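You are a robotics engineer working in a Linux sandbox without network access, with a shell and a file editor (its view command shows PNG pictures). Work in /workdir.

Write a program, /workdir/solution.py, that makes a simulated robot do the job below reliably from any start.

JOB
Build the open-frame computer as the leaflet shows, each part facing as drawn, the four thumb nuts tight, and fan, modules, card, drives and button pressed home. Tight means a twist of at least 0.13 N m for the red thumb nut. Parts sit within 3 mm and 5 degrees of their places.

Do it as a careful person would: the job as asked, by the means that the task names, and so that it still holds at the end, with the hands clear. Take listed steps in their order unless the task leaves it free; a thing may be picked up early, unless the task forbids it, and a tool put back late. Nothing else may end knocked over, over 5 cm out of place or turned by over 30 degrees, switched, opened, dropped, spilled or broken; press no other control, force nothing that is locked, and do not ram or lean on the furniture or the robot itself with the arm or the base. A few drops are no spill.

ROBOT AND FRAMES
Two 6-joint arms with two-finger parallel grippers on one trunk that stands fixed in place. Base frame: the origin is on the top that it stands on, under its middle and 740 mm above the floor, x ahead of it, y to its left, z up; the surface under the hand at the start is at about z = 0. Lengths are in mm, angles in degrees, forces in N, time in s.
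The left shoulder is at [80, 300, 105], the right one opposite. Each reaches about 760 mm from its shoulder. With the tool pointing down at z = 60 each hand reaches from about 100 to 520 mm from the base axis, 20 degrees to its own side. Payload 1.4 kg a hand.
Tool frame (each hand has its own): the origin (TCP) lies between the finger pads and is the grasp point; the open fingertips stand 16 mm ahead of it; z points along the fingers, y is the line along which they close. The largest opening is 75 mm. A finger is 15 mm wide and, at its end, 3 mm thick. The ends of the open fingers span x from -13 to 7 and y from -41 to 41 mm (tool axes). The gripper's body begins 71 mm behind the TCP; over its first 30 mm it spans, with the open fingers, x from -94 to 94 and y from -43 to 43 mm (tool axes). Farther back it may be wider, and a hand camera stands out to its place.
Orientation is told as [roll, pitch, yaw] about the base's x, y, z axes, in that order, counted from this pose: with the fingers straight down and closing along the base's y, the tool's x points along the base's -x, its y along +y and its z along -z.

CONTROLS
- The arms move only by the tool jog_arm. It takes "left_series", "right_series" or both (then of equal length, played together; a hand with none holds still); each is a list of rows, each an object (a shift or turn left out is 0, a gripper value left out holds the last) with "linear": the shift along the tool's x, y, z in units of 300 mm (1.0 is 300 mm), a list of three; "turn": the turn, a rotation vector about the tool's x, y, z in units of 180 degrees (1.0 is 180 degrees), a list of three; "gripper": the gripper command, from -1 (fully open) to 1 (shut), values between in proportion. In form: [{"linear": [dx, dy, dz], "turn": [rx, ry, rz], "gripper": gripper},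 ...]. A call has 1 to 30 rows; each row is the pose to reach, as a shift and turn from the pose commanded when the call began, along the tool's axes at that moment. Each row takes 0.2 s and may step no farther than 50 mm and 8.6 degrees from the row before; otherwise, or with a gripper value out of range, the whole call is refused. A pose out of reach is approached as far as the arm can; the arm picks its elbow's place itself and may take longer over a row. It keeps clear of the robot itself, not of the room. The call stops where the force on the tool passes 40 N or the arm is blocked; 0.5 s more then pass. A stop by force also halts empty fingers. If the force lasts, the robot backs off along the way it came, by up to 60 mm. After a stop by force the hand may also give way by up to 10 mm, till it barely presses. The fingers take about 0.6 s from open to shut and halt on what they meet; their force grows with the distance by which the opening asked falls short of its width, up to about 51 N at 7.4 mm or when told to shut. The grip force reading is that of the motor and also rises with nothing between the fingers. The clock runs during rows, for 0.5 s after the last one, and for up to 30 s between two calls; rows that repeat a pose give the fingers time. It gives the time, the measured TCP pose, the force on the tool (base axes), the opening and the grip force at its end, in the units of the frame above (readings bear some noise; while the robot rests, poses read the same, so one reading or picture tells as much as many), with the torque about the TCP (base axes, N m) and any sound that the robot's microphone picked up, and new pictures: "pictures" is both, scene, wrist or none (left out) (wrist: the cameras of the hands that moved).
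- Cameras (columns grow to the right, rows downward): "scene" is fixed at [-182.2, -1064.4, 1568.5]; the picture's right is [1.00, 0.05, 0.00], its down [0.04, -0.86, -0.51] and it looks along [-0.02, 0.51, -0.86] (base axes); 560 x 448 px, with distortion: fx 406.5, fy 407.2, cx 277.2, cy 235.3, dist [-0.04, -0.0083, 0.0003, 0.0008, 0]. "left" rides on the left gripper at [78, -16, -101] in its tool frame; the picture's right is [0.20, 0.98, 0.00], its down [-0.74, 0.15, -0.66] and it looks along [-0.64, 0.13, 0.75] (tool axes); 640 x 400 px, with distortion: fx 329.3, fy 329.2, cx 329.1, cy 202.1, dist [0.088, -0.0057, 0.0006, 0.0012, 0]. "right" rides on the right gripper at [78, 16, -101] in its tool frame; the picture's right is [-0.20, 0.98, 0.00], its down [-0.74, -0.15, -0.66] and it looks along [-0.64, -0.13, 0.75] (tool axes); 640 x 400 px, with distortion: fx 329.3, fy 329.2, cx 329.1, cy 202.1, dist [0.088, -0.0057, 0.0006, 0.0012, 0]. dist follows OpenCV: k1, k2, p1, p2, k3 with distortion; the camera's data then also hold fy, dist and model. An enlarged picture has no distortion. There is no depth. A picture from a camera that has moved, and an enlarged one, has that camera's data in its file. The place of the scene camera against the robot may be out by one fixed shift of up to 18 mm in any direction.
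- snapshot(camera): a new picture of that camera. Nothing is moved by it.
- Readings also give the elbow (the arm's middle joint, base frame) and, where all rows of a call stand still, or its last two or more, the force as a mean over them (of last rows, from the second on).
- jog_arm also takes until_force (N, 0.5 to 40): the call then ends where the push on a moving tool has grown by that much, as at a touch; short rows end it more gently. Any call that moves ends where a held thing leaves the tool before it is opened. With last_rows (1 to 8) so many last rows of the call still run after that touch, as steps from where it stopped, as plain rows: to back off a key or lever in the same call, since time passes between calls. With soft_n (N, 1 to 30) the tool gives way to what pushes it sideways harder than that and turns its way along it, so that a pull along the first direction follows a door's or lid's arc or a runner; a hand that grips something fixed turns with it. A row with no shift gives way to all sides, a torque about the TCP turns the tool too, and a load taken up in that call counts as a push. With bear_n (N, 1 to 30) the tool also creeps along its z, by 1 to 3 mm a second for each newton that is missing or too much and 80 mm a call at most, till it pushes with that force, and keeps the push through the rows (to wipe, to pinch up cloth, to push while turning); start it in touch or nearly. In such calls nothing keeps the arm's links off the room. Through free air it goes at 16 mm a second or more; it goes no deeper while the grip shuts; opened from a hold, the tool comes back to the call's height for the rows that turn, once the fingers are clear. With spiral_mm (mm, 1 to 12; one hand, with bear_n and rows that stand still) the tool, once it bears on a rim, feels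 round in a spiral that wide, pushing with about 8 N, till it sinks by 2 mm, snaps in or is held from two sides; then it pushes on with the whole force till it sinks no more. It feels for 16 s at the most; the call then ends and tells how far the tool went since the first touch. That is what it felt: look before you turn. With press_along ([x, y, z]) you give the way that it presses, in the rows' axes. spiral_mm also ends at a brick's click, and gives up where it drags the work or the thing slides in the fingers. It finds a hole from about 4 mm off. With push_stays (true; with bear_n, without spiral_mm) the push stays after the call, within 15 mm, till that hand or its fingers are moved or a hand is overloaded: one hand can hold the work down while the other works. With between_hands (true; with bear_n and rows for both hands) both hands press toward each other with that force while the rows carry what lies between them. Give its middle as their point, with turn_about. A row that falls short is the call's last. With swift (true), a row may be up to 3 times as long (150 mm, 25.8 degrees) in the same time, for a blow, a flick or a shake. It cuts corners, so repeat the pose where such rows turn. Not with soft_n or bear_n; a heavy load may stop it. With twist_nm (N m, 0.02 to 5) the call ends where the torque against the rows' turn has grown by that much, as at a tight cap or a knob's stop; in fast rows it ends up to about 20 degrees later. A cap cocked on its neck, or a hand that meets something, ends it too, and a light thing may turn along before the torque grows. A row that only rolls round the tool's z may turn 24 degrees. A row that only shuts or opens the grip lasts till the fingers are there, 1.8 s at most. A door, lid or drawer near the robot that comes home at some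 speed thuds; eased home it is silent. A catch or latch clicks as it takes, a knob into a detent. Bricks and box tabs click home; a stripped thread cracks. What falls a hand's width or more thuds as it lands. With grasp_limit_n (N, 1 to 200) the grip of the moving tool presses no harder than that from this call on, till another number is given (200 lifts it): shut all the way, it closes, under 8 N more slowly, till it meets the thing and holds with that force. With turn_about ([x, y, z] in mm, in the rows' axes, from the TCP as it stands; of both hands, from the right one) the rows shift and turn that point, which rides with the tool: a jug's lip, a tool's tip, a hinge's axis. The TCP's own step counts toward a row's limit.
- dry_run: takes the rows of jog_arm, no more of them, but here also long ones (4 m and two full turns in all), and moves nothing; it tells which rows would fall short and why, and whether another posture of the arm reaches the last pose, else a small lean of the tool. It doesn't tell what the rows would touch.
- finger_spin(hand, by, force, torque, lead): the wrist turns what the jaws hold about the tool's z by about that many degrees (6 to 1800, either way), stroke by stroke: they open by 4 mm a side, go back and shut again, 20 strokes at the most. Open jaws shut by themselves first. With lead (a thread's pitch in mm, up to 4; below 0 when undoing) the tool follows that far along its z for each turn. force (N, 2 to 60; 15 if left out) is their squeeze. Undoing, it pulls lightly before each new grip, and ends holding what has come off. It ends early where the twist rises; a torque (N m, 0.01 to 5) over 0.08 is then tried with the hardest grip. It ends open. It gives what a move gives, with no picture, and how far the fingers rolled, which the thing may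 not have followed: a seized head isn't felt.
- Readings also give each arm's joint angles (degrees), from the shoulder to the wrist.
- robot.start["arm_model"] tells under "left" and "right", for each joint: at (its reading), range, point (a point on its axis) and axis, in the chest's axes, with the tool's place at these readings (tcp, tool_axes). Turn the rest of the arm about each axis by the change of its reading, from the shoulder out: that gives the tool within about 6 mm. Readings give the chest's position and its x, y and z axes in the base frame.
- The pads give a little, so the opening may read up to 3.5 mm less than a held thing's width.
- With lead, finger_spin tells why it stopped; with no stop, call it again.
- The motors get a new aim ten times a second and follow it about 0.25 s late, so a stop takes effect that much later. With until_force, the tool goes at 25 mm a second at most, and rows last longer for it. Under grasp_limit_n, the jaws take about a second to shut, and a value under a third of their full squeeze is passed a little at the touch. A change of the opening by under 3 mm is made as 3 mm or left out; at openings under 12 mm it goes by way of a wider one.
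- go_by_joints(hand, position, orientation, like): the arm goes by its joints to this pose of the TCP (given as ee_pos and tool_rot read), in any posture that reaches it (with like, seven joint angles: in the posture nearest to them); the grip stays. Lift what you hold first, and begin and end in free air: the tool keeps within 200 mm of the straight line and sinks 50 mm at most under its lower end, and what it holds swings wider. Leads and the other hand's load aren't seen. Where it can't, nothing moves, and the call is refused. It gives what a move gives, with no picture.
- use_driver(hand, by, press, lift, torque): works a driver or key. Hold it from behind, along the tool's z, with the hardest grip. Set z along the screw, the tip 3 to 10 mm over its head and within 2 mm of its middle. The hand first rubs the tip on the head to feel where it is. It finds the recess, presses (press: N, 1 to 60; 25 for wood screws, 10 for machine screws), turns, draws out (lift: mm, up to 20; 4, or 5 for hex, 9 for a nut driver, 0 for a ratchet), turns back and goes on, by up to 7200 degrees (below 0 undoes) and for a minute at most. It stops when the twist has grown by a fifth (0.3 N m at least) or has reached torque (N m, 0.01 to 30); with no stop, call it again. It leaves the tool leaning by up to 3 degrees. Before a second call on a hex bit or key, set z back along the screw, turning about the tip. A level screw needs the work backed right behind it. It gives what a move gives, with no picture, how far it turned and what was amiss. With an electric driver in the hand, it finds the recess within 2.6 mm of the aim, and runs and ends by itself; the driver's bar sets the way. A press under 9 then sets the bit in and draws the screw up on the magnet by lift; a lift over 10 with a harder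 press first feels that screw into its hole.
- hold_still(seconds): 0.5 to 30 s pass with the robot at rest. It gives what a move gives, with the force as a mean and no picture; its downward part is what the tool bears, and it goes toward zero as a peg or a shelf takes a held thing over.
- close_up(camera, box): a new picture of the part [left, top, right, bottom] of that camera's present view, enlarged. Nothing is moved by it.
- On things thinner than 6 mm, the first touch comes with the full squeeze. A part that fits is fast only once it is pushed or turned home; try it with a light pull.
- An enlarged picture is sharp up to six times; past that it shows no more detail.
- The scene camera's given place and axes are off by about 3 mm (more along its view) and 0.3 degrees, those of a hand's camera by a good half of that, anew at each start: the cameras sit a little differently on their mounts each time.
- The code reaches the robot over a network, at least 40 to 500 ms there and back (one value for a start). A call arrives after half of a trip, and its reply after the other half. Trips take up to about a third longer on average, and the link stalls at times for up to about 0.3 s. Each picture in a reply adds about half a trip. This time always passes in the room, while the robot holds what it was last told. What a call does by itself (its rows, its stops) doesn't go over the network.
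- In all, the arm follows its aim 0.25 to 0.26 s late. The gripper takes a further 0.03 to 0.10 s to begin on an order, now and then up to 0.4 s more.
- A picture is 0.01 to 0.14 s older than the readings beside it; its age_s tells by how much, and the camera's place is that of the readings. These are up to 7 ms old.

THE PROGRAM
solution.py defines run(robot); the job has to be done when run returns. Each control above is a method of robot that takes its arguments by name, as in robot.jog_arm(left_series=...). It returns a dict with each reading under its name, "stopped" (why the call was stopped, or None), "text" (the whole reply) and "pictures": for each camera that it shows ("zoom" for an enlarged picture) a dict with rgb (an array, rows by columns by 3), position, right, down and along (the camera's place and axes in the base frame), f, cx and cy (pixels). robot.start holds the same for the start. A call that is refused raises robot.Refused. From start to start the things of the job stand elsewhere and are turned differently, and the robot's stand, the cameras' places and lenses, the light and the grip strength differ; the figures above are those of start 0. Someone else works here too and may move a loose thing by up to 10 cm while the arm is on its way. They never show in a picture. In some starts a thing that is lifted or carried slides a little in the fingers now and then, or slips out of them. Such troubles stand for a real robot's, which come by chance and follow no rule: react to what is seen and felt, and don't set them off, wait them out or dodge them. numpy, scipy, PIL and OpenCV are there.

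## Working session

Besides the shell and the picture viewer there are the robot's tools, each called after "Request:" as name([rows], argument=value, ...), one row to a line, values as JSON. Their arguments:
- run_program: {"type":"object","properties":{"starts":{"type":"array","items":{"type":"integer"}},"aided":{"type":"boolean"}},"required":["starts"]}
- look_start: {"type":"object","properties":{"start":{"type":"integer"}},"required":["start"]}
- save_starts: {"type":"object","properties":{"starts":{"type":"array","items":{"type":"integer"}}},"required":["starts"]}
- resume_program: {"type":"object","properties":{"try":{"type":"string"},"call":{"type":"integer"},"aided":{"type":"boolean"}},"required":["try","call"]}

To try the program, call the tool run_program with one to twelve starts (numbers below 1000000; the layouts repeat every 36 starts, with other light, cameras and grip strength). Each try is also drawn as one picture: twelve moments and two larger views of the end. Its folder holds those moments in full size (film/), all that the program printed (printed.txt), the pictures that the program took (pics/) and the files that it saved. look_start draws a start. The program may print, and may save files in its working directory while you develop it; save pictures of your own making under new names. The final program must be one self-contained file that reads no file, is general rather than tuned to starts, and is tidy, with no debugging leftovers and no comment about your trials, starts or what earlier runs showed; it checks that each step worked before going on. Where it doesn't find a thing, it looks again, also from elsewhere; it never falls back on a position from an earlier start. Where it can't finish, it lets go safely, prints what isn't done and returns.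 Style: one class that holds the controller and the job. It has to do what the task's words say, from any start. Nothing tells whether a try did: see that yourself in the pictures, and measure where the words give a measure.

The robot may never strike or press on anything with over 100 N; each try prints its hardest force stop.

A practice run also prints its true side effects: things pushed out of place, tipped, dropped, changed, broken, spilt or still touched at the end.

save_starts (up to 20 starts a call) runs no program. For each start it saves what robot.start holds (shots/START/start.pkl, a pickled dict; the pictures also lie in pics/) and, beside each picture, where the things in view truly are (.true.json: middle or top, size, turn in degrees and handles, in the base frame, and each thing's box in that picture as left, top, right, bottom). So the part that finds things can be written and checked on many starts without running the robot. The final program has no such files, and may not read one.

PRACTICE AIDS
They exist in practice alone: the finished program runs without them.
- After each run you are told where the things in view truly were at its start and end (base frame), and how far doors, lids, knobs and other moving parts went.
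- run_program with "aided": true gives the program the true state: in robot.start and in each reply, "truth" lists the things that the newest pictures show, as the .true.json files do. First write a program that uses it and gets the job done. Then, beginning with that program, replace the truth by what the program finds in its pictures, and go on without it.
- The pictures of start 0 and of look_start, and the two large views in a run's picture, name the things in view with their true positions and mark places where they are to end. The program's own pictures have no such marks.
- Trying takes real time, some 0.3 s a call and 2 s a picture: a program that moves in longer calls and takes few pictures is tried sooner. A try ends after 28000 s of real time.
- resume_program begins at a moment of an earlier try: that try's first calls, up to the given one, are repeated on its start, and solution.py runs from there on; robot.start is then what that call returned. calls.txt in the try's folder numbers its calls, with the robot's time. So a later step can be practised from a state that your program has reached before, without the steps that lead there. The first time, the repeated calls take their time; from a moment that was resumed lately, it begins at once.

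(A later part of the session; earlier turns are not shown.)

```bash
cd /workdir && cat src/f_find.py src/g_plan.py
```

```text
    # ------------------------------------------------------------ finding the parts

    def missing(self):
        return list(KIT - Counter(thing.kind for thing in self.things))

    def read_colours(self, view):
        """Judges the view's colours against the table's. Returns whether the table's colour is known."""
        arm, camera, (height, width) = view.arm, self.camera(view.arm), view.valid.shape
        v, u = np.mgrid[1:height:3, 1:width:3]
        sight = rays(view, np.c_[u.ravel(), v.ravel()])
        down = sight @ camera[:3, :3].T
        masks = (cast(self.scene(view)[:2], sight, view.up)[1] >= 0,
                 on_table(camera[:3, 3] - down * camera[2, 3] / np.minimum(down[:, 2:], -1e-3)))
        hands, table = (cv2.resize(cv2.dilate(mask.reshape(u.shape).astype(np.uint8), np.ones((3, 3))), (width, height)) > 0
                        for mask in masks)
        view.open = view.valid & ~hands
        view.unexplained = view.open & table
        tones = np.log(cv2.GaussianBlur(view.rgb.astype(np.float32), (0, 0), .6) + 10) @ OPPONENT.T.astype(np.float32)
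        wood = tones[view.unexplained & (tones[..., 1] > .12) & (tones[..., 2] > .2)]
        if len(wood) > 5000:
            arm.woods.append(np.median(wood, 0))
        if arm.woods:
            view.maps = colour_maps(tones - np.median(arm.woods[-1:] * (len(arm.woods) // 2) + arm.woods, 0))
        return bool(arm.woods)

    def recognise(self, view, sought, T, place, agreement):
        """Checks a spotted part by its edges, then takes it for a known thing or a new one. Returns the thing, or None."""
        arm, kind, model = view.arm, sought.kind, SHAPES[sought.kind]
        back, turns, W = inv(self.camera(arm)), PARTS[kind].turns if kind in PARTS else [EYE], T @ place
        known = min((thing for thing in self.all_of(kind) if thing.holder is None and not any(thing is one for one in view.matched)),
                    key=lambda thing: norm(thing.T[:3, 3] - W[:3, 3]), default=None)
        if known is not None:
            W = min((W @ turn for turn in turns), key=lambda turned: norm(between(known.T, turned)[3:]))
        H = self.sensitivity(arm, W)
        doubt, tilt = np.sqrt(np.diag(H @ self.cov @ H.T)), np.array(TILT.get(kind, (.15, .15)))
        lean = np.eye(3) + np.outer(*2 * [inv(back @ W)[:3, 3] / norm(inv(back @ W)[:3, 3])]) * (doubt[2] / (.05 * model.radius + 1.5)) ** 2
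        cov = block_diag(lean * (.05 * model.radius + 1.5) ** 2, np.diag((np.r_[tilt + .4, 5] * DEG + doubt[3:]) ** 2))
        others = self.scene(view)[:2] + [(one, back @ T @ there) for one, there in sought.members if there is not place]
        found = fit(view, model, back @ W, cov, others, self.rng)
        self.note('spotted', view, (kind, agreement, found, W))
        if found is None or found.count < 15 or not found.good or found.score < .42 or found.score * agreement < CONVINCING:
            return None
        if known is not None:
            prior, H = self.expect(arm, known)
            step, room = between(prior, found.M), H @ self.cov @ H.T + inv(found.info + inv(cov)) + spread(.7, .5)
            step[5] *= len(turns) < 5
            if step @ inv(room) @ step > 35:
                if norm(step[:3]) < 18 + .1 * model.radius and norm(step[3:]) < 12 * DEG:
                    self.cov += self.upset(None if known.placed else known, arm)
                else:
                    known = None
        if known is None:
            A = adjoint(pose(W[:3, :3].T @ T[:3, :3]))
            known = self.add_thing(kind, W, A @ spread([40, 40, .4], [*tilt, 15]) @ A.T)
        self.learn(view, known, found)
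        known.merit, known.stand = min(known.merit + found.score * agreement, 1.2), sought.stand and (sought.stand, place)
        return known

    def discover(self, view, patterns, patience=2):
        """Finds things in a wide view by their colours."""
        view.matched = []
        for kind in dict.fromkeys(sought.kind for sought in patterns) if self.read_colours(view) else ():
            camera, found, failed = self.camera(view.arm), [], []
            spots = [(*entry, sought) for sought in patterns if sought.kind == kind for entry in spot(view, camera, sought, self.rng)]
            for agreement, T, sought in sorted(spots, key=lambda entry: -entry[0]):
                steps = [between(T, other) for other, tried in failed if tried is sought]
                if agreement < .45 or len(failed) >= patience:
                    break
                if (any(norm(between(T, other)[:3]) < 1.2 * sought.radius for other, _ in found)
                        or any(norm(step[:3]) < .15 * sought.radius and (abs(step[5]) < .3 or sought.radius < 25) for step in steps)):
                    continue
                count = len(view.matched)
                for place in sought.places:
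                    corrected = level(self.camera(view.arm) @ inv(camera) @ T)
                    view.matched += filter(None, [self.recognise(view, sought, corrected, place, agreement)])
                (found if len(view.matched) > count else failed).append((T, sought))
                if len(view.matched) > count:
                    hull = np.concatenate([apply(inv(camera) @ T @ place, model.hull) for model, place in sought.members])
                    outline = cv2.convexHull(project(view, hull[hull[:, 2] > 20]).astype(np.int32))
                    view.unexplained &= cv2.fillConvexPoly(np.zeros(view.open.shape, np.uint8), outline, 1) == 0
            self.weed(view, kind)
        if view.arm.woods:
            self.chart(view)

    def weed(self, view, kind):
        """Drops the least convincing things of a kind where they overlap or are too many."""
        for thing in self.all_of(kind):
            X = apply(inv(self.camera(view.arm)) @ self.where(thing), thing.shape.hull)
            if not any(thing is one for one in view.matched) and X[:, 2].min() > 20 and lookup(view.open, project(view, X)).mean() > .9:
                thing.merit *= .6
        kept = []
        for thing in sorted(self.all_of(kind), key=lambda one: -one.merit - 9 * (one.holder is not None or one.placed and kind != 'frame')):
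            if len(kept) < KIT[kind] and all(norm(self.where(thing)[:3, 3] - self.where(one)[:3, 3]) > 13 for one in kept):
                kept.append(thing)
            else:
                self.things = [one for one in self.things if one is not thing]

    def add_stands(self):
        """Puts a stand under each part that has lately been seen to rest on one."""
        for thing in [thing for thing in self.things if thing.stand]:
            (kind, place), thing.stand = thing.stand, None
            self.things = [other for other in self.things if other.kind != kind]
            self.add_thing(kind, level(thing.T @ inv(place)), spread([3, 3, .3], [.15, .15, 2]))

    def chart(self, view):
        """Adds to a map of the table where a view shows paper and where wood."""
        X = apply(inv(self.camera(view.arm)), CHART)
        paper = view.open * (view.maps[list(TONES).index('white')] - view.maps[0])
        self.paper += lookup(paper, project(view, X)) * (X[..., 2] > 20)

    def add_leaflet(self):
        """Puts the leaflet, which only stands in the way, where the map shows paper along its foot and wood round it."""
        foot = np.arange(-200, 201, 10) - 96j
        probes = np.r_[foot + 8j, foot + 24j, foot - 10j, [side * x - 85j for side in (-1, 1) for x in range(218, 260, 4)]]
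        signs, best = np.where(np.arange(len(probes)) < 2 * len(foot), 1, -1), np.array([580., 0, -90])
        for reach in ([130, 600, 40], [15, 60, 5]):
            guesses = best + self.rng.uniform(-1, 1, (40000, 3)) * reach
            points = (guesses[:, :2] @ [1, 1j])[:, None] + np.exp(1j * guesses[:, 2:] * DEG) * probes
            best = guesses[(lookup(np.tanh(self.paper), np.stack([points.real, points.imag + 900], -1) / 5) @ signs).argmax()]
        self.add_thing('leaflet', at(*best[:2], 0, best[2]), spread(0, 0))

    def survey(self, arm, roll, patterns, phase=0.):
        """Sweeps the camera over the arm's half of the table."""
        for swing in (np.arange(-100, 101, 28.5) + phase) * arm.side * np.sign(roll):
            T = arm.home @ at(yaw=swing) @ at(285 - 45 * (abs(swing) > 60), 0, 75, 0, -16) @ at(yaw=roll * arm.side) @ DOWN
            if self.travel(arm, self.solve(arm, T)):
                self.discover(self.take(arm), patterns)

    def overlook(self, point, height=230):
        """Takes a camera to some place from which it looks down on a point. Returns its arm, or None."""
        for arm in sorted(self.free_arms(), key=lambda arm: norm(arm.home[:3, 3] - point) * self.rng.uniform(1, 1.3)):
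            q, distance, sight = self.vantages(arm, point)
            room, costs = self.obstacles(arm), np.abs(distance - height) / 60 + 3 * sight[:, 2] + self.rng.random(len(q))
            for k in np.argsort(costs)[:30]:
                if self.frames(arm, q[k])[6, 2, 3] > height / 2 + 15 and self.clearance(arm, q[k], arm.width, room)[0] > 28:
                    if self.travel(arm, q[k]):
                        return arm
                    break

    def search(self, kinds):
        """Looks again till all things of these kinds are known: where one was last seen, then everywhere."""
        def done():
            return not set(kinds) & set(self.missing())

        patterns = [sought for sought in DELIVERED + LEFT_OVER
                    if sum(thing.placed for thing in self.all_of(sought.kind)) + len(sought.places) <= KIT[sought.kind]]
        for spread_out in (0, 0, 50, 80, 80, 120, 120):
            if self.last_seen is not None and not done():
                arm = self.overlook(np.r_[self.last_seen[:2, 3] + self.rng.normal(0, spread_out, 2), 10])
                if arm is not None:
                    self.discover(self.take(arm), patterns, 4)
        for arm, roll in itertools.product(self.free_arms(), (-50, 20, 95)):
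            if not done():
                self.park(self.partner(arm))
                self.survey(arm, roll, patterns, self.rng.uniform(-14, 14))
        self.add_stands()

    def follow_frame(self):
        """Finds the frame again after it has been moved, and takes all that is on it along."""
        frame = self.all_of('frame')[0]
        old, load = frame.T, [thing for thing in self.things if thing.placed and thing is not frame]
        sought = pattern('frame', 'black', [at(z=PLATE_Z)], None, [(thing.shape, inv(level(old)) @ thing.T) for thing in load])
        self.things = [thing for thing in self.things if not thing.placed]
        for spread_out in (0, 30, 60, 60, 90, 90):
            arm = None if self.all_of('frame') else self.overlook(old[:3, 3] + self.rng.normal(0, [spread_out, spread_out, 0]))
            if arm is not None:
                self.discover(self.take(arm), [sought], 4)
        found = self.all_of('frame')
        for thing in load if found else ():
            self.restart(thing, found[0].T @ inv(old) @ thing.T, spread(1, .5))
        self.things += load + [frame] * (not found)

    def free_arms(self):
        return [arm for arm in self.arms if arm.held is None]

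    def begin(self):
        for arm in self.arms:
            self.sync(arm)
            self.calibrate_mount(arm)
            self.slide(arm, at(-50, 0, 45) @ self.tool(arm), 15)
            self.set_fingers(arm, 0)
            self.park(arm)
        for arm in self.arms:
            for roll in (-85, 85):
                self.survey(arm, roll, DELIVERED)
            self.park(arm)
        self.add_leaflet()
        self.search(KIT)
    # ------------------------------------------------------------ choosing grips and ways

    def reach_cost(self, arm, tools, lift):
        """How hard it is to reach tool poses, back off from them and lift from them."""
        stops = np.stack([tools, tools @ at(z=-BACK), at(z=lift) @ tools])
        slack = self.slack(arm, self.solve(arm, stops)).min(0)
        return np.where(slack > 2.5, 3 * np.exp(-np.maximum(slack, 0) / 7), np.inf)

    def crowding(self, arm, tool, width, room, push=0.):
        """What it costs to work this close to other things, and to push here, for which the command lies far beyond."""
        q = self.solve(arm, np.array([tool, tool @ at(z=-BACK / 2), tool @ at(z=-BACK)]))
        least = self.clearance(arm, q, width, room, wary=True).min()
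        hindrance = np.clip(-self.balls(arm, q[0] + push * self.thrust(arm, q[0], tool[:3, 3]), width)[2][0] / 4, 0, 8) if push else 0
        if least > 0:
            return 3 * np.exp(-least / 2) + hindrance
        return 3 - least + hindrance if least > -8 and self.clearance(arm, q, width, room).min() > 0 else np.inf

    def opening(self, thing, width, putting=False):
        return np.minimum(width + 2 * (3.5 if putting else PARTS[thing.kind].play), OPEN)

    def all_grips(self, thing):
        """The grips on a thing, the one with which it is held as it has come to be."""
        tools = PARTS[thing.kind].grips.copy()
        if thing.holder is not None:
            tools[thing.holder.grip] = inv(thing.T)
        return tools

    def station(self, thing, T, putting):
        """The costs of taking a thing from T, or putting it there, for each arm (rows) and grip, and a function that
        tells for one of them what crowding adds, and which way round the thing is best put or how the hand best comes."""
        part, rooms = PARTS[thing.kind], [self.obstacles(arm, [(thing, T)], parked=True) for arm in self.arms]
        tools = T @ (part.turns @ self.all_grips(thing)[:, None] if putting else part.askew)
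        costs = np.array([self.reach_cost(arm, tools, part.mouth + 18 if putting else part.rise + 5) for arm in self.arms])
        costs += (part.costs / 2 + 4 * putting * part.aside + 5 * (1 + tools[:, 0, 2, 2]))[:, None]
        costs += 0 if putting else np.abs(SKEWS[:tools.shape[1]]) * .8

        @functools.cache
        def crowded(side, k):
            width, push = self.opening(thing, part.widths[k], putting), part.push * (putting and part.snaps and not part.aside[k])
            (turn,), cost = cheapest(costs[side, k], lambda turn: self.crowding(self.arms[side], at(z=2) @ tools[k, turn],
                                                                                width, rooms[side], push))
            return np.inf if cost == np.inf else cost - costs[side, k].min(), part.turns[turn] if putting else part.askew[k, turn]

        return costs.min(2) + thing.shunned, crowded

    def outset(self, thing):
        """As station, for a thing where it is now."""
        if thing.holder is None:
            return self.station(thing, thing.T, False)
        costs = np.full((2, len(PARTS[thing.kind].grips)), np.inf)
        costs[int(thing.holder.side < 0), thing.holder.grip] = 0
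        return costs, lambda side, k: (0, EYE)

    def carriage(self, taking, putting):
        """The best arm and grip for two stations, and its cost."""
        def extra(side, k):
            cost = taking[1](side, k)[0]
            return cost + putting[1](side, k)[0] if cost < np.inf else cost

        (side, k), cost = cheapest(taking[0] + putting[0], extra)
        return Record(cost=cost, holds=[(self.arms[side], k)], spot=None)

    def relay(self, thing, taking, putting):
        """The best way to a spot on the table from which the thing can be taken on with another grip or arm."""
        part, room = PARTS[thing.kind], self.obstacles(self.arms[0], [(thing, None)], parked=True)
        spots = [at(x, y, 0, yaw) for x, y, yaw in self.rng.uniform([120, -450, 0], [450, 450, 360], (500, 3))]
        free = np.array([gap(room, T[None, :3, 3] + [0, 0, 90], np.array([60.])) > 0 and
                         gap(room, apply(at(z=31) @ T, thing.shape.hull), np.zeros(len(thing.shape.hull))) >= 30 for T in spots])
        spots = np.array(spots)[free][:200]
        tools = spots[:, None] @ self.all_grips(thing)
        there = np.stack([self.reach_cost(arm, tools, 25) + 5 * (1 + tools[..., 2, 2]) for arm in self.arms], 1)
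        alike = cdist((part.turns[:, None] @ part.grips).reshape(-1, 16), part.grips.reshape(-1, 16)).argmin(1)
        first = taking[0][:, alike.reshape(len(part.turns), -1)].min(1)
        ways = {}

        def extra(s):
            ways[s] = self.carriage(taking, self.station(thing, spots[s], True))
            return ways[s].cost + self.carriage(self.station(thing, spots[s], False), putting).cost - costs[s]

        costs = (there + first).min((1, 2)) + (there + putting[0]).min((1, 2))
        (s,), cost = cheapest(costs, extra, 8)
        return Record(cost=cost + 4, holds=ways[s].holds if cost < np.inf else [], spot=spots[s])

    def meeting(self, thing, left, right):
        """The best pose in the air at which both arms can hold a thing with these grips, and its cost."""
        part, grips, count = PARTS[thing.kind], self.all_grips(thing)[[left, right]], 5000
        poses = np.tile(EYE, (count, 1, 1))
        poses[:, :3, :3] = Rotation.random(count, self.rng).as_matrix()
        poses[:, :3, 3] = self.rng.uniform([220, -90, 190], [440, 90, 340], (count, 3)) - poses[:, :3, :3] @ thing.shape.middle
        costs = sum(self.reach_cost(arm, poses @ grip, 0) for arm, grip in zip(self.arms, grips))
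        width = self.opening(thing, part.widths[left])

        def extra(k):
            q = [self.solve(arm, poses[k] @ grip) for arm, grip in zip(self.arms, grips)]
            rooms = [self.obstacles(arm, [(thing, poses[k])], other=(q[1 - side], width)) for side, arm in enumerate(self.arms)]
            return sum(self.crowding(arm, poses[k] @ grip, width, room) for arm, grip, room in zip(self.arms, grips, rooms))

        (k,), cost = cheapest(costs, extra, 6)
        return poses[k], cost

    def passage(self, thing, taking, putting):
        """The best chain of hands and grips that pass a thing on in the air."""
        part, gaps = PARTS[thing.kind], hand_gaps(thing.kind)
        passing = np.where(gaps > 2, 4 + 5 * np.exp(-np.maximum(gaps, 0) / 12) + (part.costs + part.costs[:, None]) / 4, np.inf)
        first, last, known = taking[0].copy(), putting[0].copy(), set()
        for _ in range(300):
            layers = [first]
            for _ in range(3):
                layers.append(np.array([(passing + layers[-1][1]).min(1), (passing.T + layers[-1][0]).min(1)]))
            totals = np.array(layers[1:]) + last
            count, side, k = np.unravel_index(totals.argmin(), totals.shape)
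            if totals.min() == np.inf:
                break
            holds = [(side, k)]
            for layer in layers[count::-1]:
                side, k = 1 - side, ((passing.T if side else passing)[k] + layer[1 - side]).argmin()
                holds.insert(0, (side, k))
            pairs = [(a[1], b[1]) if a[0] == 0 else (b[1], a[1]) for a, b in zip(holds, holds[1:])]
            checks = [(first, holds[0], lambda *hold: taking[1](*hold)), (last, holds[-1], lambda *hold: putting[1](*hold))]
            checks += [(passing, pair, lambda *pair: self.meeting(thing, *pair)[::-1]) for pair in pairs]
            checks = [(costs, index, check) for costs, index, check in checks if (id(costs), index) not in known]
            if not checks:
                return Record(cost=totals.min(), holds=[(self.arms[side], k) for side, k in holds], spot=None)
            costs, index, check = checks[0]
            known.add((id(costs), index))
            extra = check(*index)[0]
            costs[index] += max(extra - 1.5, 0) if costs is passing else extra
        return Record(cost=np.inf)

    def best_way(self, things, goal):
        """Which of these things to take to the goal, and how."""
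        stations = [(thing, self.outset(thing), self.station(thing, goal, True)) for thing in things]
        ways = [(self.carriage(taking, putting), thing) for thing, taking, putting in stations]
        if min(way.cost for way, _ in ways) > (9 if PARTS[things[0].kind].stands else 14):
            detour = self.relay if PARTS[things[0].kind].stands else self.passage
            ways += [(detour(*station), station[0]) for station in stations]
        return min(ways, key=lambda way: way[0].cost)
```

```bash
cd /workdir && cat src/h_hand.py src/i_nuts.py
```

```text
    # ------------------------------------------------------------ taking and putting

    def by_size(self):
        return sorted((thing for thing in self.things if thing.kind != 'leaflet'), key=lambda thing: -thing.shape.radius)

    def hosts(self):
        return [thing for thing in self.things if thing.kind in ('frame', 'board') and thing.placed]

    def inspect(self, arm, thing, wider=0., beside=()):
        """Looks closely at a thing. Returns whether it was made out."""
        middle = apply(self.where(thing), thing.shape.middle)
        return thing.kind in self.look(arm, [*beside, thing], middle, 2 * thing.shape.radius + 30 + wider, thing)

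    def withdraw(self, arm, distance):
        """Backs the hand off along its fingers, even where its commanded pose isn't known."""
        if arm.synced:
            self.slide(arm, self.tool(arm) @ at(z=-distance), 8)
        else:
            self.drive(arm, posture(arm.home, np.array([chain(arm.home, arm.cmd)[6] @ at(z=-back) for back in np.linspace(4, distance + 5, 6)])))
            arm.cmd = arm.read

    def straddle(self, arm, width):
        """Sets the fingertips down on the ledge round the chip's lid, which is too low to grip by sight alone.
        Returns whether the lid is between them."""
        self.set_fingers(arm, width + .9)
        if arm.width < width + 3:
            self.dip(arm, DOWN, 5.5)
            self.set_fingers(arm, width - 3.5)
        return abs(arm.width - width) < 1.8

    def grasp(self, arm, thing, k, askew=None):
        """Shuts the fingers on a thing that rests somewhere or that the other hand holds."""
        part, giver = PARTS[thing.kind], thing.holder
        grip, width = part.grips[k], self.opening(thing, part.widths[k], thing.placed)
        beside = self.hosts() if thing.placed else []

        def tool(back):
            return self.where(thing) @ (grip if askew is None else askew) @ at(z=-back)

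        need(self.travel(arm, self.solve(arm, tool(BACK)), width, [self.solve(arm, tool(-2))]), 'no way to it')
        self.set_fingers(arm, width)
        self.look(arm, self.by_size(), subject=thing)
        if not (self.inspect(arm, thing, 15, beside) or self.inspect(arm, thing, 90, beside)):
            if giver is None and not thing.placed:
                self.forget(thing)
            raise RuntimeError('it is not where it was seen')
        self.slide(arm, tool(20))
        self.inspect(arm, thing, 0, beside)
        self.settle(arm, EYE, tool(20), [2, 1.2, 4, 2, 2, 2])
        short = 2 * (thing.kind == 'chip')
        for _ in range(2):
            self.slide(arm, tool(short), 5)
            self.inspect(arm, thing, 0, beside)
            self.settle(arm, EYE, tool(short), [1, .6 if short else 1, 1.5, 1.5, 3, 2])
            if np.all(np.abs(between(self.tool(arm), tool(short))[:3]) < [3.5, 4, 4.5 - short]):
                if not short or self.straddle(arm, part.widths[k]):
                    self.set_fingers(arm, 0)
                break
        if abs(arm.width - part.widths[k] + 1.2) > (1 if short else 3.5):
            self.set_fingers(arm, width)
            self.withdraw(arm, BACK)
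            raise RuntimeError('the fingers missed it')
        pads = at(z=PAD)
        slip = between(pads, inv(self.tool(arm)) @ tool(0) @ pads) * [1, 0, not short, 0, 1, 0]
        T = nudge(pads, slip) @ inv(grip @ pads)
        A = adjoint(inv(T) @ pads)
        arm.held, arm.grip = thing, k
        self.restart(thing, T, A @ spread([1, .4, 1], [1, 2.5, 1]) @ A.T, arm)
        if giver is not None:
            giver.held = None
            self.set_fingers(giver, width)
            self.withdraw(giver, BACK)

    def pick(self, arm, thing, k):
        self.park(self.partner(arm))
        thing.origin = thing.T
        self.grasp(arm, thing, k, self.outset(thing)[1](int(arm.side < 0), k)[1])
        self.slide(arm, at(z=PARTS[thing.kind].rise + 5) @ self.tool(arm), 6)
        self.inspect(arm, thing)

    def hand_over(self, thing, arm, k):
        """Passes a held thing on to this arm."""
        giver = thing.holder
        T, cost = self.meeting(thing, *(k, giver.grip)[::arm.side])
        need(cost < np.inf, 'the hands cannot meet')
        q = self.solve(giver, T @ inv(thing.T))
        if self.clearance(giver, q, giver.width, self.obstacles(giver), self.load(giver))[0] < 25:
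            self.park(arm)
        need(self.travel(giver, q), 'no way to the other hand')
        self.inspect(giver, thing)
        self.grasp(arm, thing, k)
        self.inspect(giver, thing)
        self.inspect(arm, thing)

    def release(self, arm):
        """Opens the fingers and backs off."""
        thing, arm.held = arm.held, None
        self.restart(thing, self.where(thing), spread(1, 1.5))
        self.set_fingers(arm, self.opening(thing, PARTS[thing.kind].widths[arm.grip], True))
        self.withdraw(arm, BACK)

    def facing(self, thing, goal):
        """The turn of the goal that suits the grip with which a thing is held."""
        costs, crowded = self.station(thing, goal, True)
        hold = int(thing.holder.side < 0), thing.holder.grip
        need(costs[hold] < np.inf and crowded(*hold)[0] < np.inf, 'its place is out of reach with this grip')
        return crowded(*hold)[1]

    def put_down(self, thing, spot):
        arm, spot = thing.holder, spot @ self.facing(thing, spot)
        self.park(self.partner(arm))
        above = at(z=PARTS[thing.kind].rise + 10) @ spot @ inv(thing.T)
        need(self.travel(arm, self.solve(arm, above)), 'no way to the table')
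        self.look(arm, self.by_size(), subject=thing)
        self.slide(arm, at(z=6) @ spot @ inv(thing.T), 5)
        self.dip(arm, thing.T, self.where(thing)[2, 3] - spot[2, 3] + 6)
        self.release(arm)
        shift = between(spot, thing.T) * [1, 1, 0, 0, 0, 1]
        self.restart(thing, nudge(spot, shift), spread([2, 2, .3], [.15, .15, 3]))
        self.inspect(arm, thing, 15)

    def bring(self, things, goal):
        """Takes one of these things in a grip with which it can be put at the goal."""
        for _ in range(3):
            way, thing = self.best_way(things, goal)
            self.note('way', way, thing)
            need(way.cost < np.inf, 'it is out of reach')
            self.current, self.holds, things = thing, way.holds, [thing]
            if thing.holder is None:
                self.pick(way.holds[0][0], thing, way.holds[0][1])
            for arm, k in way.holds[1:]:
                self.hand_over(thing, arm, k)
            if way.spot is None:
                return thing
            self.put_down(thing, way.spot)
        raise RuntimeError('no grip suits its place')

    # ------------------------------------------------------------ fitting parts

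    def offset(self, thing, host, seat):
        """The step from a seat, turned as suits the thing, to the thing."""
        steps = [between(self.where(host) @ seat @ turn, self.where(thing)) for turn in PARTS[thing.kind].turns]
        return min(steps, key=lambda step: abs(step[5]))

    def press(self, arm, force, sideways=(0, 0, 0)):
        """Pushes a held thing down, and then also sideways, with a growing force, and eases off again."""
        start, q, point = arm.cmd, self.joints(arm), self.where(arm.held)[:3, 3]
        down, aside = force * self.thrust(arm, q, point), self.thrust(arm, q, point, sideways)
        shares = [(min(step / (3 if np.any(sideways) else 6), 1), np.clip(step / 5 - .4, 0, 1)) for step in range(1, 9)]
        if self.drive(arm, [np.clip(start + a * down + b * aside, LOW, HIGH) for a, b in shares]):
            self.note('pressed', arm)
            self.drive(arm, [start] * 3)

    def insert(self, thing, host, seat):
        """Guides a held thing into its seat while both cameras look on, and pushes it home if the grip is central."""
        arm, part, partner = thing.holder, PARTS[thing.kind], self.partner(thing.holder)
        seat, size = seat @ self.facing(thing, self.where(host) @ seat), 2 * thing.shape.radius + 30
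        allowed, mouth = [.45, .45, 1, 1.8, 1.8, 1e3 if part.round else .5 / thing.shape.radius / DEG], mouth_height(thing.kind, seat)

        def goal(height):
            return self.where(host) @ seat @ at(z=height)

        def height():
            return between(goal(0), self.where(thing))[2]

        def on_rim():
            return height() > mouth - .7

        def check(wider=0):
            point = goal(height() / 2 + mouth / 2)[:3, 3]
            return set().union(*(self.look(eye, self.hosts() + [thing], point, size + wider, thing) for eye in eyes))

        def align():
            self.slide(arm, goal(mouth + 6) @ inv(thing.T), 5)
            for _ in range(4):
                check()
                above = height() - mouth
                if not 3 < above < 10:
                    self.dip(arm, thing.T, above - 6)
                if not self.settle(arm, thing.T, goal(mouth - 1), allowed, True, 4) and 3 < above < 10:
                    break

        def feel():
            """Touching the rim tells the depth at which the camera sees a small thing; then it is pushed toward the hole."""
            if part.round and self.reply[arm.name + '_force'][2] > 3:
                sight = self.where(thing)[:3, 3] - self.camera(arm)[:3, 3]
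                shift = sight / max(-sight[2], norm(sight) / 2) * np.clip(height() - mouth - .3, 0, 2.5)
                thing.T = thing.T @ pose(p=shift @ self.where(thing)[:3, :3])
            way = (goal(height()) - self.where(thing))[:3, 3] + self.rng.normal(0, [.2, .2, 0])
            self.press(arm, 3.5, 2.2 * way / norm(way))

        def lower():
            for _ in range(8):
                before = height()
                if before > part.rest + 1:
                    self.slide(arm, goal(max(before - 12, part.rest - 3)) @ inv(thing.T), 4, 0)
                if height() > before - 2:
                    break

        def loosely_in():
            step = between(goal(part.rest), self.where(thing))
            return step[2] < min(3, (mouth - part.rest) / 2.2) and norm(step[:2]) < 2.5

        self.park(partner)
        need(self.travel(arm, self.solve(arm, goal(mouth + 18) @ inv(thing.T))), 'no way to its place')
        self.snapped, self.aim = False, (thing, goal)
        central = norm(apply(inv(thing.T), (0, 0, PAD))[:2]) < 13
        for attempt in range(5):
            if not arm.synced:
                self.sync(arm)
            if attempt in (0, 2):
                eyes = [arm] + [partner] * self.watch(partner, goal(mouth + 5)[:3, 3], thing, spread(allowed[:3], allowed[3:]))
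            seen = set().union(*(self.look(eye, self.by_size(), subject=thing) for eye in eyes))
            if not seen & check(30) & {'frame', 'board'}:
                self.slide(arm, at(z=50) @ self.tool(arm))
                self.follow_frame()
                raise RuntimeError('the frame is not where it was seen')
            align()
            self.note('settled', arm)
            self.dip(arm, thing.T, height() - mouth + 8)
            check()
            self.note('dipped', arm)
            for _ in range(2):
                if on_rim():
                    feel()
                    check()
                    self.note('felt', arm)
            if on_rim():
                continue
            lower()
            for force in (part.push, part.push + 5)[:1 + part.snaps] if central or not part.snaps else [5]:
                if arm.synced and not self.snapped:
                    self.press(arm, force)
            check()
            self.note('down', arm)
            if self.snapped or loosely_in() and (attempt > 0 or not (central and part.snaps)):
                self.release(arm)
                thing.placed = True
                check(20)
                self.note('released', arm)
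                return
        self.slide(arm, goal(mouth + 18) @ inv(thing.T), 5)
        raise RuntimeError('it does not go in')

    def press_home(self, thing):
        """Takes a thing that lies loose in its seat by the middle and pushes it home."""
        part = PARTS[thing.kind]
        costs, crowded = self.station(thing, thing.T, True)
        (side, k), cost = cheapest(costs + 10 * part.costs, lambda *hold: crowded(*hold)[0])
        need(cost < np.inf, 'it cannot be pressed home')
        arm = self.arms[side]
        thing.T = thing.T @ crowded(side, k)[1]
        self.park(self.partner(arm))
        self.grasp(arm, thing, k)
        self.note('regrip', arm)
        self.dip(arm, thing.T, 3)
        self.press(arm, part.push + 3)
        self.release(arm)
        self.inspect(arm, thing, 20, self.hosts())
        self.note('home', arm)

    # ------------------------------------------------------------ turning nuts

    def stroke(self, arm, nut, seat):
        """The best way for an arm to turn a nut on its seat: its worth, and the tool poses of a stroke in the seat's frame."""
        room, best = self.obstacles(arm, [(nut, None)], parked=True), (0, None)
        for lean in (0, 10, -10, 20, -20, 30, -30, 40, -40):
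            if best[0] < LONGEST_STROKE - abs(lean):
                tools = np.array([T for T, _, _ in grips(18, range(720, 0, -6), [(0, 0, 14.5)], [lean])])
                q = self.solve(arm, seat @ tools[:60])
                free = np.minimum(self.slack(arm, q), self.slack(arm, self.solve(arm, at(z=25) @ seat @ tools[:60]))) > 4
                free[free] = self.clearance(arm, q[free], NUT_OPENING, room, wary=True) > .5
                for usable, run in itertools.groupby(range(120), lambda k: free[k % 60]):
                    run = list(run)
                    spare = max(len(run) - LONGEST_STROKE // 6, 0) // 2
                    run = run[spare:len(run) - spare]
                    if usable and 6 * len(run) - abs(lean) > best[0]:
                        best = 6 * len(run) - abs(lean), tools[run]
        return best

    def sweep(self, arm, tools, push=0., **options):
        """Takes the tool through poses, one a row, pushing down."""
        q = self.solve(arm, tools)
        directions = np.clip(np.diff(q, axis=0, prepend=[self.joints(arm)]) / .1, -1, 1)
        commands = [self.command(arm, goal, direction) + push * self.thrust(arm, goal, T[:3, 3])
                    for goal, direction, T in zip(q, directions, tools)]
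        return self.drive(arm, np.clip(commands + commands[-1:], LOW, HIGH), swift=True, **options)

    def tighten(self, nut, host, seat):
        """Turns a nut down, stroke by stroke, till it is tight."""
        ways = [(self.stroke(arm, nut, self.where(host) @ seat), arm) for arm in self.arms]
        (worth, tools), arm = max(ways, key=lambda way: way[0][0])
        need(worth > 20, 'there is no room to turn it')

        def height():
            return between(self.where(host) @ seat, nut.T)[2]

        def axis():
            return self.where(host) @ seat @ at(z=max(height(), 0))

        def check():
            self.cov[nut.states, nut.states] += spread([.1, .1, 1], .1)
            self.look(arm, self.hosts() + [nut], axis()[:3, 3], 80, nut)
            self.note('turned', arm)

        def twist():
            self.sweep(arm, axis() @ tools[:1])
            self.set_fingers(arm, 0, grasp_limit_n=38)
            done = 0
            for stop in range(4, min(13, len(tools)) * (height() < 2.2), 2):
                rows, done = tools[done + 1:stop + 1], stop
                if not self.sweep(arm, axis() @ rows, 2):
                    break
                if self.reply[arm.name + '_ft_torque'][2] > TIGHT:
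                    return True
            self.sweep(arm, axis() @ tools[done:][::-2][::-1], 2)
            nut.T = nut.T @ at(z=-PITCH * (len(tools) - 1) / 60)
            return False

        self.park(self.partner(arm))
        arm.synced = False
        for count in range(int(5400 / worth)):
            if arm.synced:
                self.sweep(arm, axis() @ tools[::2][::-1])
            else:
                need(self.travel(arm, self.solve(arm, at(z=25) @ axis() @ tools[0]), NUT_OPENING), 'no way to it')
                self.set_fingers(arm, NUT_OPENING)
                check()
                self.slide(arm, axis() @ tools[0], 5)
            if count % 3 == 0:
                check()
            tight = twist()
            self.set_fingers(arm, NUT_OPENING, grasp_limit_n=200)
            if tight or not arm.synced:
                check()
                self.withdraw(arm, 25)
            if tight:
                return
        self.withdraw(arm, 25)
        raise RuntimeError('it does not get tight')
```

```bash
cd /workdir && cat src/j_job.py src/z_dev.py; cat dev/harness.py dev/stub.py dev/off.py final.py
```

```text
    # ------------------------------------------------------------ the job

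    def secure(self, thing, host, seat):
        """Makes a thing fast that has been put into its seat, and checks that it sits right."""
        part = PARTS[thing.kind]

        def sits():
            step = self.offset(thing, host, seat)
            rise = step[2] - part.rest + (thing.kind == 'chip') * 19 * norm(step[3:5])
            return norm(step[:2]) < 3 and rise < 2 and norm(step[3:5]) < (9 if part.round or part.snaps else 4) * DEG

        thing.placed = self.snapped or sits()
        for _ in range(2):
            arm = None if thing.placed else self.overlook(thing.T[:3, 3], 150)
            if arm is not None:
                turn = at(yaw=self.offset(thing, host, seat)[5] / -DEG)
                self.look(arm, self.hosts())
                self.restart(thing, pose(level(thing.T @ turn)[:3, :3], apply(host.T @ seat, (0, 0, part.rest))), spread(1, 1.5))
                thing.placed = self.inspect(arm, thing, 30, self.hosts()) and sits()
        need(thing.placed, 'it does not sit right')
        if thing.kind == 'nut':
            self.tighten(thing, host, seat)
        elif part.snaps and not self.snapped:
            self.press_home(thing)
            thing.placed = self.snapped
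            need(self.snapped, 'it does not snap in')

    def recover(self):
        """Frees the hands after a mishap, and sets the planner against the grips that led to it."""
        for arm, k in self.holds:
            grips = PARTS[self.current.kind].grips
            alike = np.exp(-norm(grips[:, :3, 3] - grips[k, :3, 3]) / 20 - norm((grips - grips[k])[:, :3, :3].reshape(-1, 9)))
            self.current.shunned = self.current.shunned + 2 * np.outer([arm.side > 0, arm.side < 0], alike)
        self.holds = []
        for arm in self.arms:
            self.cov += self.upset(None, arm) / 2
            if arm.held is not None and arm.held.placed:
                self.release(arm)
            elif arm.held is None and not arm.parked:
                self.set_fingers(arm, arm.width + 4 * (arm.width > 3), grasp_limit_n=200)
                self.withdraw(arm, 25)

    def install(self, kind, host_kind, seat):
        """One step of the leaflet, begun anew whenever something goes wrong. Returns what is amiss, or None."""
        self.current, self.holds, amiss = None, [], None
        for attempt in range(12):
            try:
                if amiss is not None:
                    self.recover()
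                self.search([kind, host_kind])
                self.allow_sliding()
                host, loose = self.all_of(host_kind), [thing for thing in self.all_of(kind) if not thing.placed]
                if self.current is None or not self.current.placed:
                    need(host and loose, 'it cannot be found')
                    held = [thing for thing in loose if thing.holder is not None]
                    self.insert(self.bring(held or loose, host[0].T @ seat), host[0], seat)
                self.secure(self.current, host[0], seat)
                return None
            except RuntimeError as trouble:
                amiss = str(trouble)
                print(f'{kind}: {amiss}')
        return amiss

    def finish(self):
        """Puts back what a hand still holds and takes the hands clear."""
        for arm in self.arms:
            for attempt in range(3):
                try:
                    if arm.held is not None and arm.held.placed:
                        self.release(arm)
                    elif arm.held is not None:
                        self.put_down(arm.held, arm.held.origin)
                    self.park(arm)
                except RuntimeError as trouble:
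                    print(f'{arm.name} hand: {trouble}')

    def build(self):
        self.begin()
        for number, (kind, host_kind, seat) in enumerate(STEPS):
            amiss = self.install(kind, host_kind, seat)
            if amiss is not None:
                print(f'Stopped at the {kind}: {amiss}. Not done:', ', '.join(step[0] for step in STEPS[number:]))
                break
        else:
            print('The computer is built.')
        self.finish()
    def note(self, *a):
        pass
import sys,time,pickle,os
os.environ['OPENBLAS_NUM_THREADS']='1'
sys.path.insert(0,'/workdir/dev')
import core
from core import *
np.set_printoptions(precision=2,suppress=True,linewidth=220)
NAMES={'open frame':('frame',PLATE_Z-23),'green motherboard':('board',21.6-36),'white spacer':('spacer',-8),'red thumb nut':('nut',-10),'start button':('button',-12),'cpu chip':('chip',-2),
 'heat sink':('sink',-18),'heat sink fan':('fan',-8),'ram module':('module',-17),'graphics card':('card',-38),'solid-state drive':('drive',-50),'chip stand':('chip_stand',-7),
 'module stand':('module_stand',-5),'card stand':('card_stand',-8),'drive stand':('drive_stand',-11),'motherboard rest':('board_stand',-10),'computer leaflet':('leaflet',-133)}
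def tpose(t):
    k,dz=NAMES[t['name']];c=t['centre'];return k,at(c[0],c[1],c[2]+dz,t['yaw'])@at(y=2.9*(k=='card'))
def ypr(T): return np.r_[T[:3,3],Rotation.from_matrix(T[:3,:3]).as_euler('ZYX',degrees=True)]
def dd(s): return np.r_[s[:3],s[3:]/DEG]
core.ypr=ypr;core.dd=dd
def overlay(view,items,others,s=1.):
    o=(255*(view.rgb[...,::-1]/255.)**.75).astype(np.uint8);o=cv2.resize(o,None,fx=s,fy=s,interpolation=cv2.INTER_CUBIC) if s!=1 else o.copy()
    for m,M in items:
        e=visible_edges(view,m,M,[x for x in others if not np.allclose(x[1],M,atol=4) or x[0] is not m],900)
        if not len(e.u): continue
        off,q=edge_candidates(view,e,3,.8,3);good=(q*(np.abs(off)<1.3)).max(1)>.3
        for u,g in zip(e.u,good): cv2.circle(o,tuple(np.round(((u+.5)*s-.5)*8).astype(int)),6,(0,255,255) if g else (255,0,255),-1,cv2.LINE_AA,3)
    return o
class Spy:
    def __init__(s,r): sys.stdout=open('log.txt','w',1);s.r=r;s.start=r.start;s.Refused=r.Refused;s.truth=r.start.get('truth');s.n=0;s.t={};s.time=0
    def __getattr__(s,name):
        f=getattr(s.r,name)
        def g(**k):
            t=time.time();o=f(**k);s.n+=1;s.t[name]=s.t.get(name,0)+time.time()-t;s.time=o.get('time',s.time)
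            if o.get('pictures'): s.truth=o.get('truth')
            if o.get('stopped'): print('  STOP',s.n,name,o['stopped'])
            for kk in o:
                if kk not in s.start and 'every row' not in kk and not kk.startswith('stop') and not o.get('pictures') and 'mean force' not in kk and 'joints allow' not in kk: print('  KEY',s.n,kk,o[kk])
            for l in o.get('text','').split('\n'):
                if l and not l.startswith(('time','left_','right_','chest','stop','heard')) and 'joints allow a turn' not in l and not o.get('pictures'): print('  #',s.n,l[:400])
            return o
        return g
class Dev(Builder):
    cheat=False;verbose=0
    def __init__(s,robot):
        s.views=[];s.calls=[];s.t0=time.time();s.tm={};super().__init__(Spy(robot))
    def say(s,*a): print(f'[{s.robot.n} {s.robot.time:.0f}s {time.time()-s.t0:.0f}r]',*a,flush=True)
    def call(s,control,**k):
        o=super().call(control,**k)
        s.calls.append(dict(n=s.robot.n,control=control,stopped=o.get('stopped'),opts={a:b for a,b in k.items() if 'series' not in a},arms=[dict(cmd=a.cmd,read=a.read,synced=a.synced,F=o[a.name+'_force'],M=o[a.name+'_ft_torque'],w=a.width,held=a.held and a.held.kind,moved=a.name+'_series' in k) for a in s.arms]))
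        return o
    def note(s,what,arm,thing=None):
        if what=='spotted':
            k,a,f,W=thing;r=s.views[arm.no];r.setdefault('spots',[]).append((k,float(a),0 if f is None else float(f.score),W[:2,3].round()))
            if f is not None and f.good and f.count>=15 and f.score*a>=CONVINCING: r['fits'].append((k,f.M,float(f.score),True,None))
            return
        if what=='way':
            s.say('WAY',thing.kind,ypr(s.where(thing))[[0,1,3]].round(),round(float(arm.cost),1),[(a.name,int(k),ypr(PARTS[thing.kind].grips[k]@at(z=PAD)@DOWN).round().astype(int).tolist()) for a,k in getattr(arm,'holds',[])],'' if getattr(arm,'spot',None) is None else ypr(arm.spot)[[0,1,3]].round());return
        t,goal=s.aim;s.say(' ',what,t.kind,dd(between(goal(0),s.where(t))),'F',s.reply[arm.name+'_force'],'w',arm.width,f'v{len(s.views)-1}')
    def settle(s,arm,T,goal,allowed,*a,**k):
        n=s.robot.n;e0=dd(between(goal,s.tool(arm)@T));r=super().settle(arm,T,goal,allowed,*a,**k)
        if s.verbose and s.robot.n>n: s.say('   settle',r,s.robot.n-n,e0,'->',dd(between(goal,s.tool(arm)@T)))
        return r
    def checkpoint(s,name):
        d={k:v for k,v in s.__dict__.items() if k not in('robot','views','calls','t0','tm','reply','aim','holds')}
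        d['reply']={k:v for k,v in s.reply.items() if k!='pictures'};d['n']=s.robot.n;d['time']=s.robot.time
        pickle.dump(d,open(f'ck_{s.robot.n}.pkl','wb'));s.say('CHECKPOINT',name)
    @classmethod
    def restore(c,robot,run,n):
        import glob
        s=c.__new__(c);d=pickle.load(open(glob.glob(f'/workdir/runs/{run}*')[0]+f'/ck_{n}.pkl','rb'));s.robot=Spy(robot);s.robot.n=d.pop('n');s.robot.time=d.pop('time')
        s.__dict__.update(d);s.views=[];s.calls=[];s.t0=time.time();s.tm={}
        for t in s.things: t.shape=SHAPES[t.kind];t.placed|=t.kind=='frame'
        s.__dict__.pop('verbose',0);s.snapped=False;s.holds=[];s.__dict__.setdefault('last_seen',None);s.__dict__.setdefault('paper',np.zeros(CHART.shape[:2]))
        for t in s.things: t.__dict__.setdefault('shunned',0.);t.__dict__.setdefault('stand',None);t.__dict__.setdefault('merit',1.);t.__dict__.setdefault('origin',t.T)
        if run<'033':
            for t in s.all_of('card'): t.T=t.T@at(y=2.9)
        for a in s.arms: a.__dict__.setdefault('woods',[]);a.drift=slice(a.states.stop-6,a.states.stop)
        return s
    def take(s,arm,point=None,size=60.):
        v=super().take(arm,point,size);v.no=len(s.views);v.truth=s.robot.truth
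        os.makedirs('v',exist_ok=True);name=os.path.abspath(f'v/{v.no}.'+('png' if point is None and not getattr(s,'done',0) else 'jpg'));cv2.imwrite(name,v.rgb,[] if name[-3:]=='png' else [cv2.IMWRITE_JPEG_QUALITY,93,cv2.IMWRITE_JPEG_SAMPLING_FACTOR,cv2.IMWRITE_JPEG_SAMPLING_FACTOR_444])
        s.views.append(dict(file=name,f=v.f,centre=v.centre,valid=cv2.imencode('.png',v.valid.astype(np.uint8))[1],arm=arm.name,width=arm.width,mount=arm.mount,read=arm.read,cmd=arm.cmd,up=v.up,call=s.robot.n,truth=v.truth,fits=[],
            camera=s.tool(arm)@arm.mount,other=(s.partner(arm).width,s.tool(s.partner(arm))),things=[(t.kind,s.where(t)) for t in s.things]))
        return v
    def measure(s,view,thing,*a,**k):
        t=time.time();prior=inv(s.tool(view.arm)@view.arm.mount)@s.where(thing);f=super().measure(view,thing,*a,**k);s.tm['fit']=s.tm.get('fit',0)+time.time()-t
        r=s.views[view.no];r['camera']=s.tool(view.arm)@view.arm.mount;r['things']=[(t.kind,s.where(t)) for t in s.things]
        if f is not None:
            r['fits'].append((thing.kind,f.M,float(f.score),bool(f.good),prior))
            if s.verbose>1 or (s.verbose and not f.good): print(f'    v{view.no} {thing.kind} score {f.score:.2f} n {f.count:.0f} step',dd(f.step),'' if f.good else 'BAD')
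        return f
    def route(s,*a,**k):
        t=time.time();p=super().route(*a,**k);s.tm['route']=s.tm.get('route',0)+time.time()-t
        if p is None: s.say('NO ROUTE',a[0].name,s.joints(a[0]),a[1])
        return p
    def discover(s,view,*a,**k):
        if not s.cheat: return super().discover(view,*a,**k)
        for t in view.truth or []:
            if t['name'] not in NAMES: continue
            k,T=tpose(t)
            if not any(o.kind==k and norm(s.where(o)[:2,3]-T[:2,3])<15 for o in s.things) and (k in s.missing() or 'stand' in k):
                if s.last_seen is not None: s.say('REFOUND',t,'last',ypr(s.last_seen))
                s.add_thing(k,T,spread([1,1,3 if k=='frame' else .3],[3,.3,1] if k=='module' else [.15,2 if k=='card' else .15,1]) if k!='leaflet' else spread(10,3))
        for t in sorted(s.things,key=lambda t:-t.shape.radius):
            if t.kind!='leaflet': s.measure(view,t)
    def install(s,kind,host,seat):
        r=super().install(kind,host,seat);t=s.current;H=s.all_of(host)[0].T@seat
        s.say('DONE' if r is None else 'GAVE UP',kind,'est',dd(s.offset(t,s.all_of(host)[0],seat)) if t is not None else '','true',[ypr(inv(H)@T)[:4] for T in s.truth_of(kind) if norm(T[:2,3]-H[:2,3])<15],s.snapped)
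        s.done=getattr(s,'done',0)+(r is None);s.checkpoint(kind);return r
    def job(s,last=99):
        try:
            if not s.things: s.begin();s.checkpoint('survey')
            for st in STEPS[getattr(s,'done',0):last]:
                if s.install(*st) is not None: break
            s.finish()
        except Exception:
            import traceback;traceback.print_exc(file=sys.stdout)
        finally: s.dump()
    def truth_of(s,kind): return [tpose(t)[1] for t in s.robot.truth or [] if t['name'] in NAMES and NAMES[t['name']][0]==kind]
    def dump(s):
        pickle.dump(dict(views=s.views,calls=s.calls,things=[(t.kind,s.where(t)) for t in s.things],errors=[a.errors for a in s.arms]),open('log.pkl','wb'))
        s.say('times',{k:round(v) for k,v in {**s.robot.t,**s.tm}.items()})
def load_view(r):
    rgb=cv2.imdecode(r['jpg'],1) if 'jpg' in r else cv2.imread(r['dir']+'/v/'+os.path.basename(r['file']) if 'dir' in r else r['file']);v=Record(rgb=rgb,f=r['f'],centre=r['centre'],valid=(np.unpackbits(r['valid'])[:rgb.size//3].reshape(rgb.shape[:2]) if 'jpg' in r else cv2.imdecode(r['valid'],0))>0,blurred={},up=r['up'])
    v.gripper=gripper_shape(r['width']);v.scene=[(v.gripper,inv(r['mount']))]+([(gripper_shape(r['other'][0]),inv(r['camera'])@r['other'][1])] if 'other' in r else [])+[(SHAPES[k],inv(r['camera'])@T) for k,T in r['things']];return v
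import sys; sys.path.insert(0,'/workdir/dev')
from harness import *
def run(robot): Dev(robot).job()
import sys;sys.path.insert(0,'/workdir/dev')
from harness import *
import glob
def offline(run,n):
    s=Dev.__new__(Dev);d=pickle.load(open(glob.glob(f'/workdir/runs/{run}*')[0]+f'/ck_{n}.pkl','rb'));s.__dict__.update(d)
    for t in s.things: t.shape=SHAPES[t.kind]
    s.say=print;s.tm={};s.holds=[];return s
def gd(kind,k): return ypr(PARTS[kind].grips[k]@at(z=PAD)@DOWN).round().astype(int).tolist()
"""Makes the single-file solution from src/."""
import glob,re,ast,builtins
s=''
for f in sorted(glob.glob('/workdir/src/[a-y]_*.py')):
    t=open(f).read()
    s=s.rstrip('\n')+('\n\n\n' if s and not t.lstrip('\n').startswith(' ') else '\n\n' if s else '')+t.lstrip('\n')
s=re.sub(r'^ *self\.note\(.*\)\n','',s,flags=re.M)
s=s.replace("self.snapped, self.aim = False, (thing, goal)","self.snapped = False")
s=s.rstrip('\n')+'\n\n\ndef run(robot):\n    Builder(robot).build()\n'
s=re.sub(r'\n{4,}','\n\n\n',s)
open('/workdir/dev/final_solution.py','w').write(s)
tree=ast.parse(s);names=[n.id for n in ast.walk(tree) if isinstance(n,ast.Name) and isinstance(n.ctx,ast.Load)]+[n.attr for n in ast.walk(tree) if isinstance(n,ast.Attribute) and isinstance(n.ctx,ast.Load)]
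defs=[n.name for n in ast.walk(tree) if isinstance(n,ast.FunctionDef)]+[n.id for n in ast.walk(tree) if isinstance(n,ast.Name) and isinstance(n.ctx,ast.Store)]+[a.asname or a.name for n in ast.walk(tree) if isinstance(n,(ast.Import,ast.ImportFrom)) for a in n.names]
args=[a.arg for n in ast.walk(tree) if isinstance(n,ast.arguments) for a in n.args+[x for x in (n.vararg,n.kwarg) if x]]+[n.name for n in ast.walk(tree) if isinstance(n,(ast.ExceptHandler,ast.ClassDef))]
print('unused:',sorted(set(defs)-set(names)-{'_','run','__init__'}))
print('undefined:',sorted({n.id for n in ast.walk(tree) if isinstance(n,ast.Name)}-set(defs)-set(args)-set(dir(builtins))))
L=s.split('\n');print(len(L),'lines;',sum(len(l)>130 for l in L),'over 130;',sum(len(l)>120 for l in L),'over 120; max',max(map(len,L)))
```

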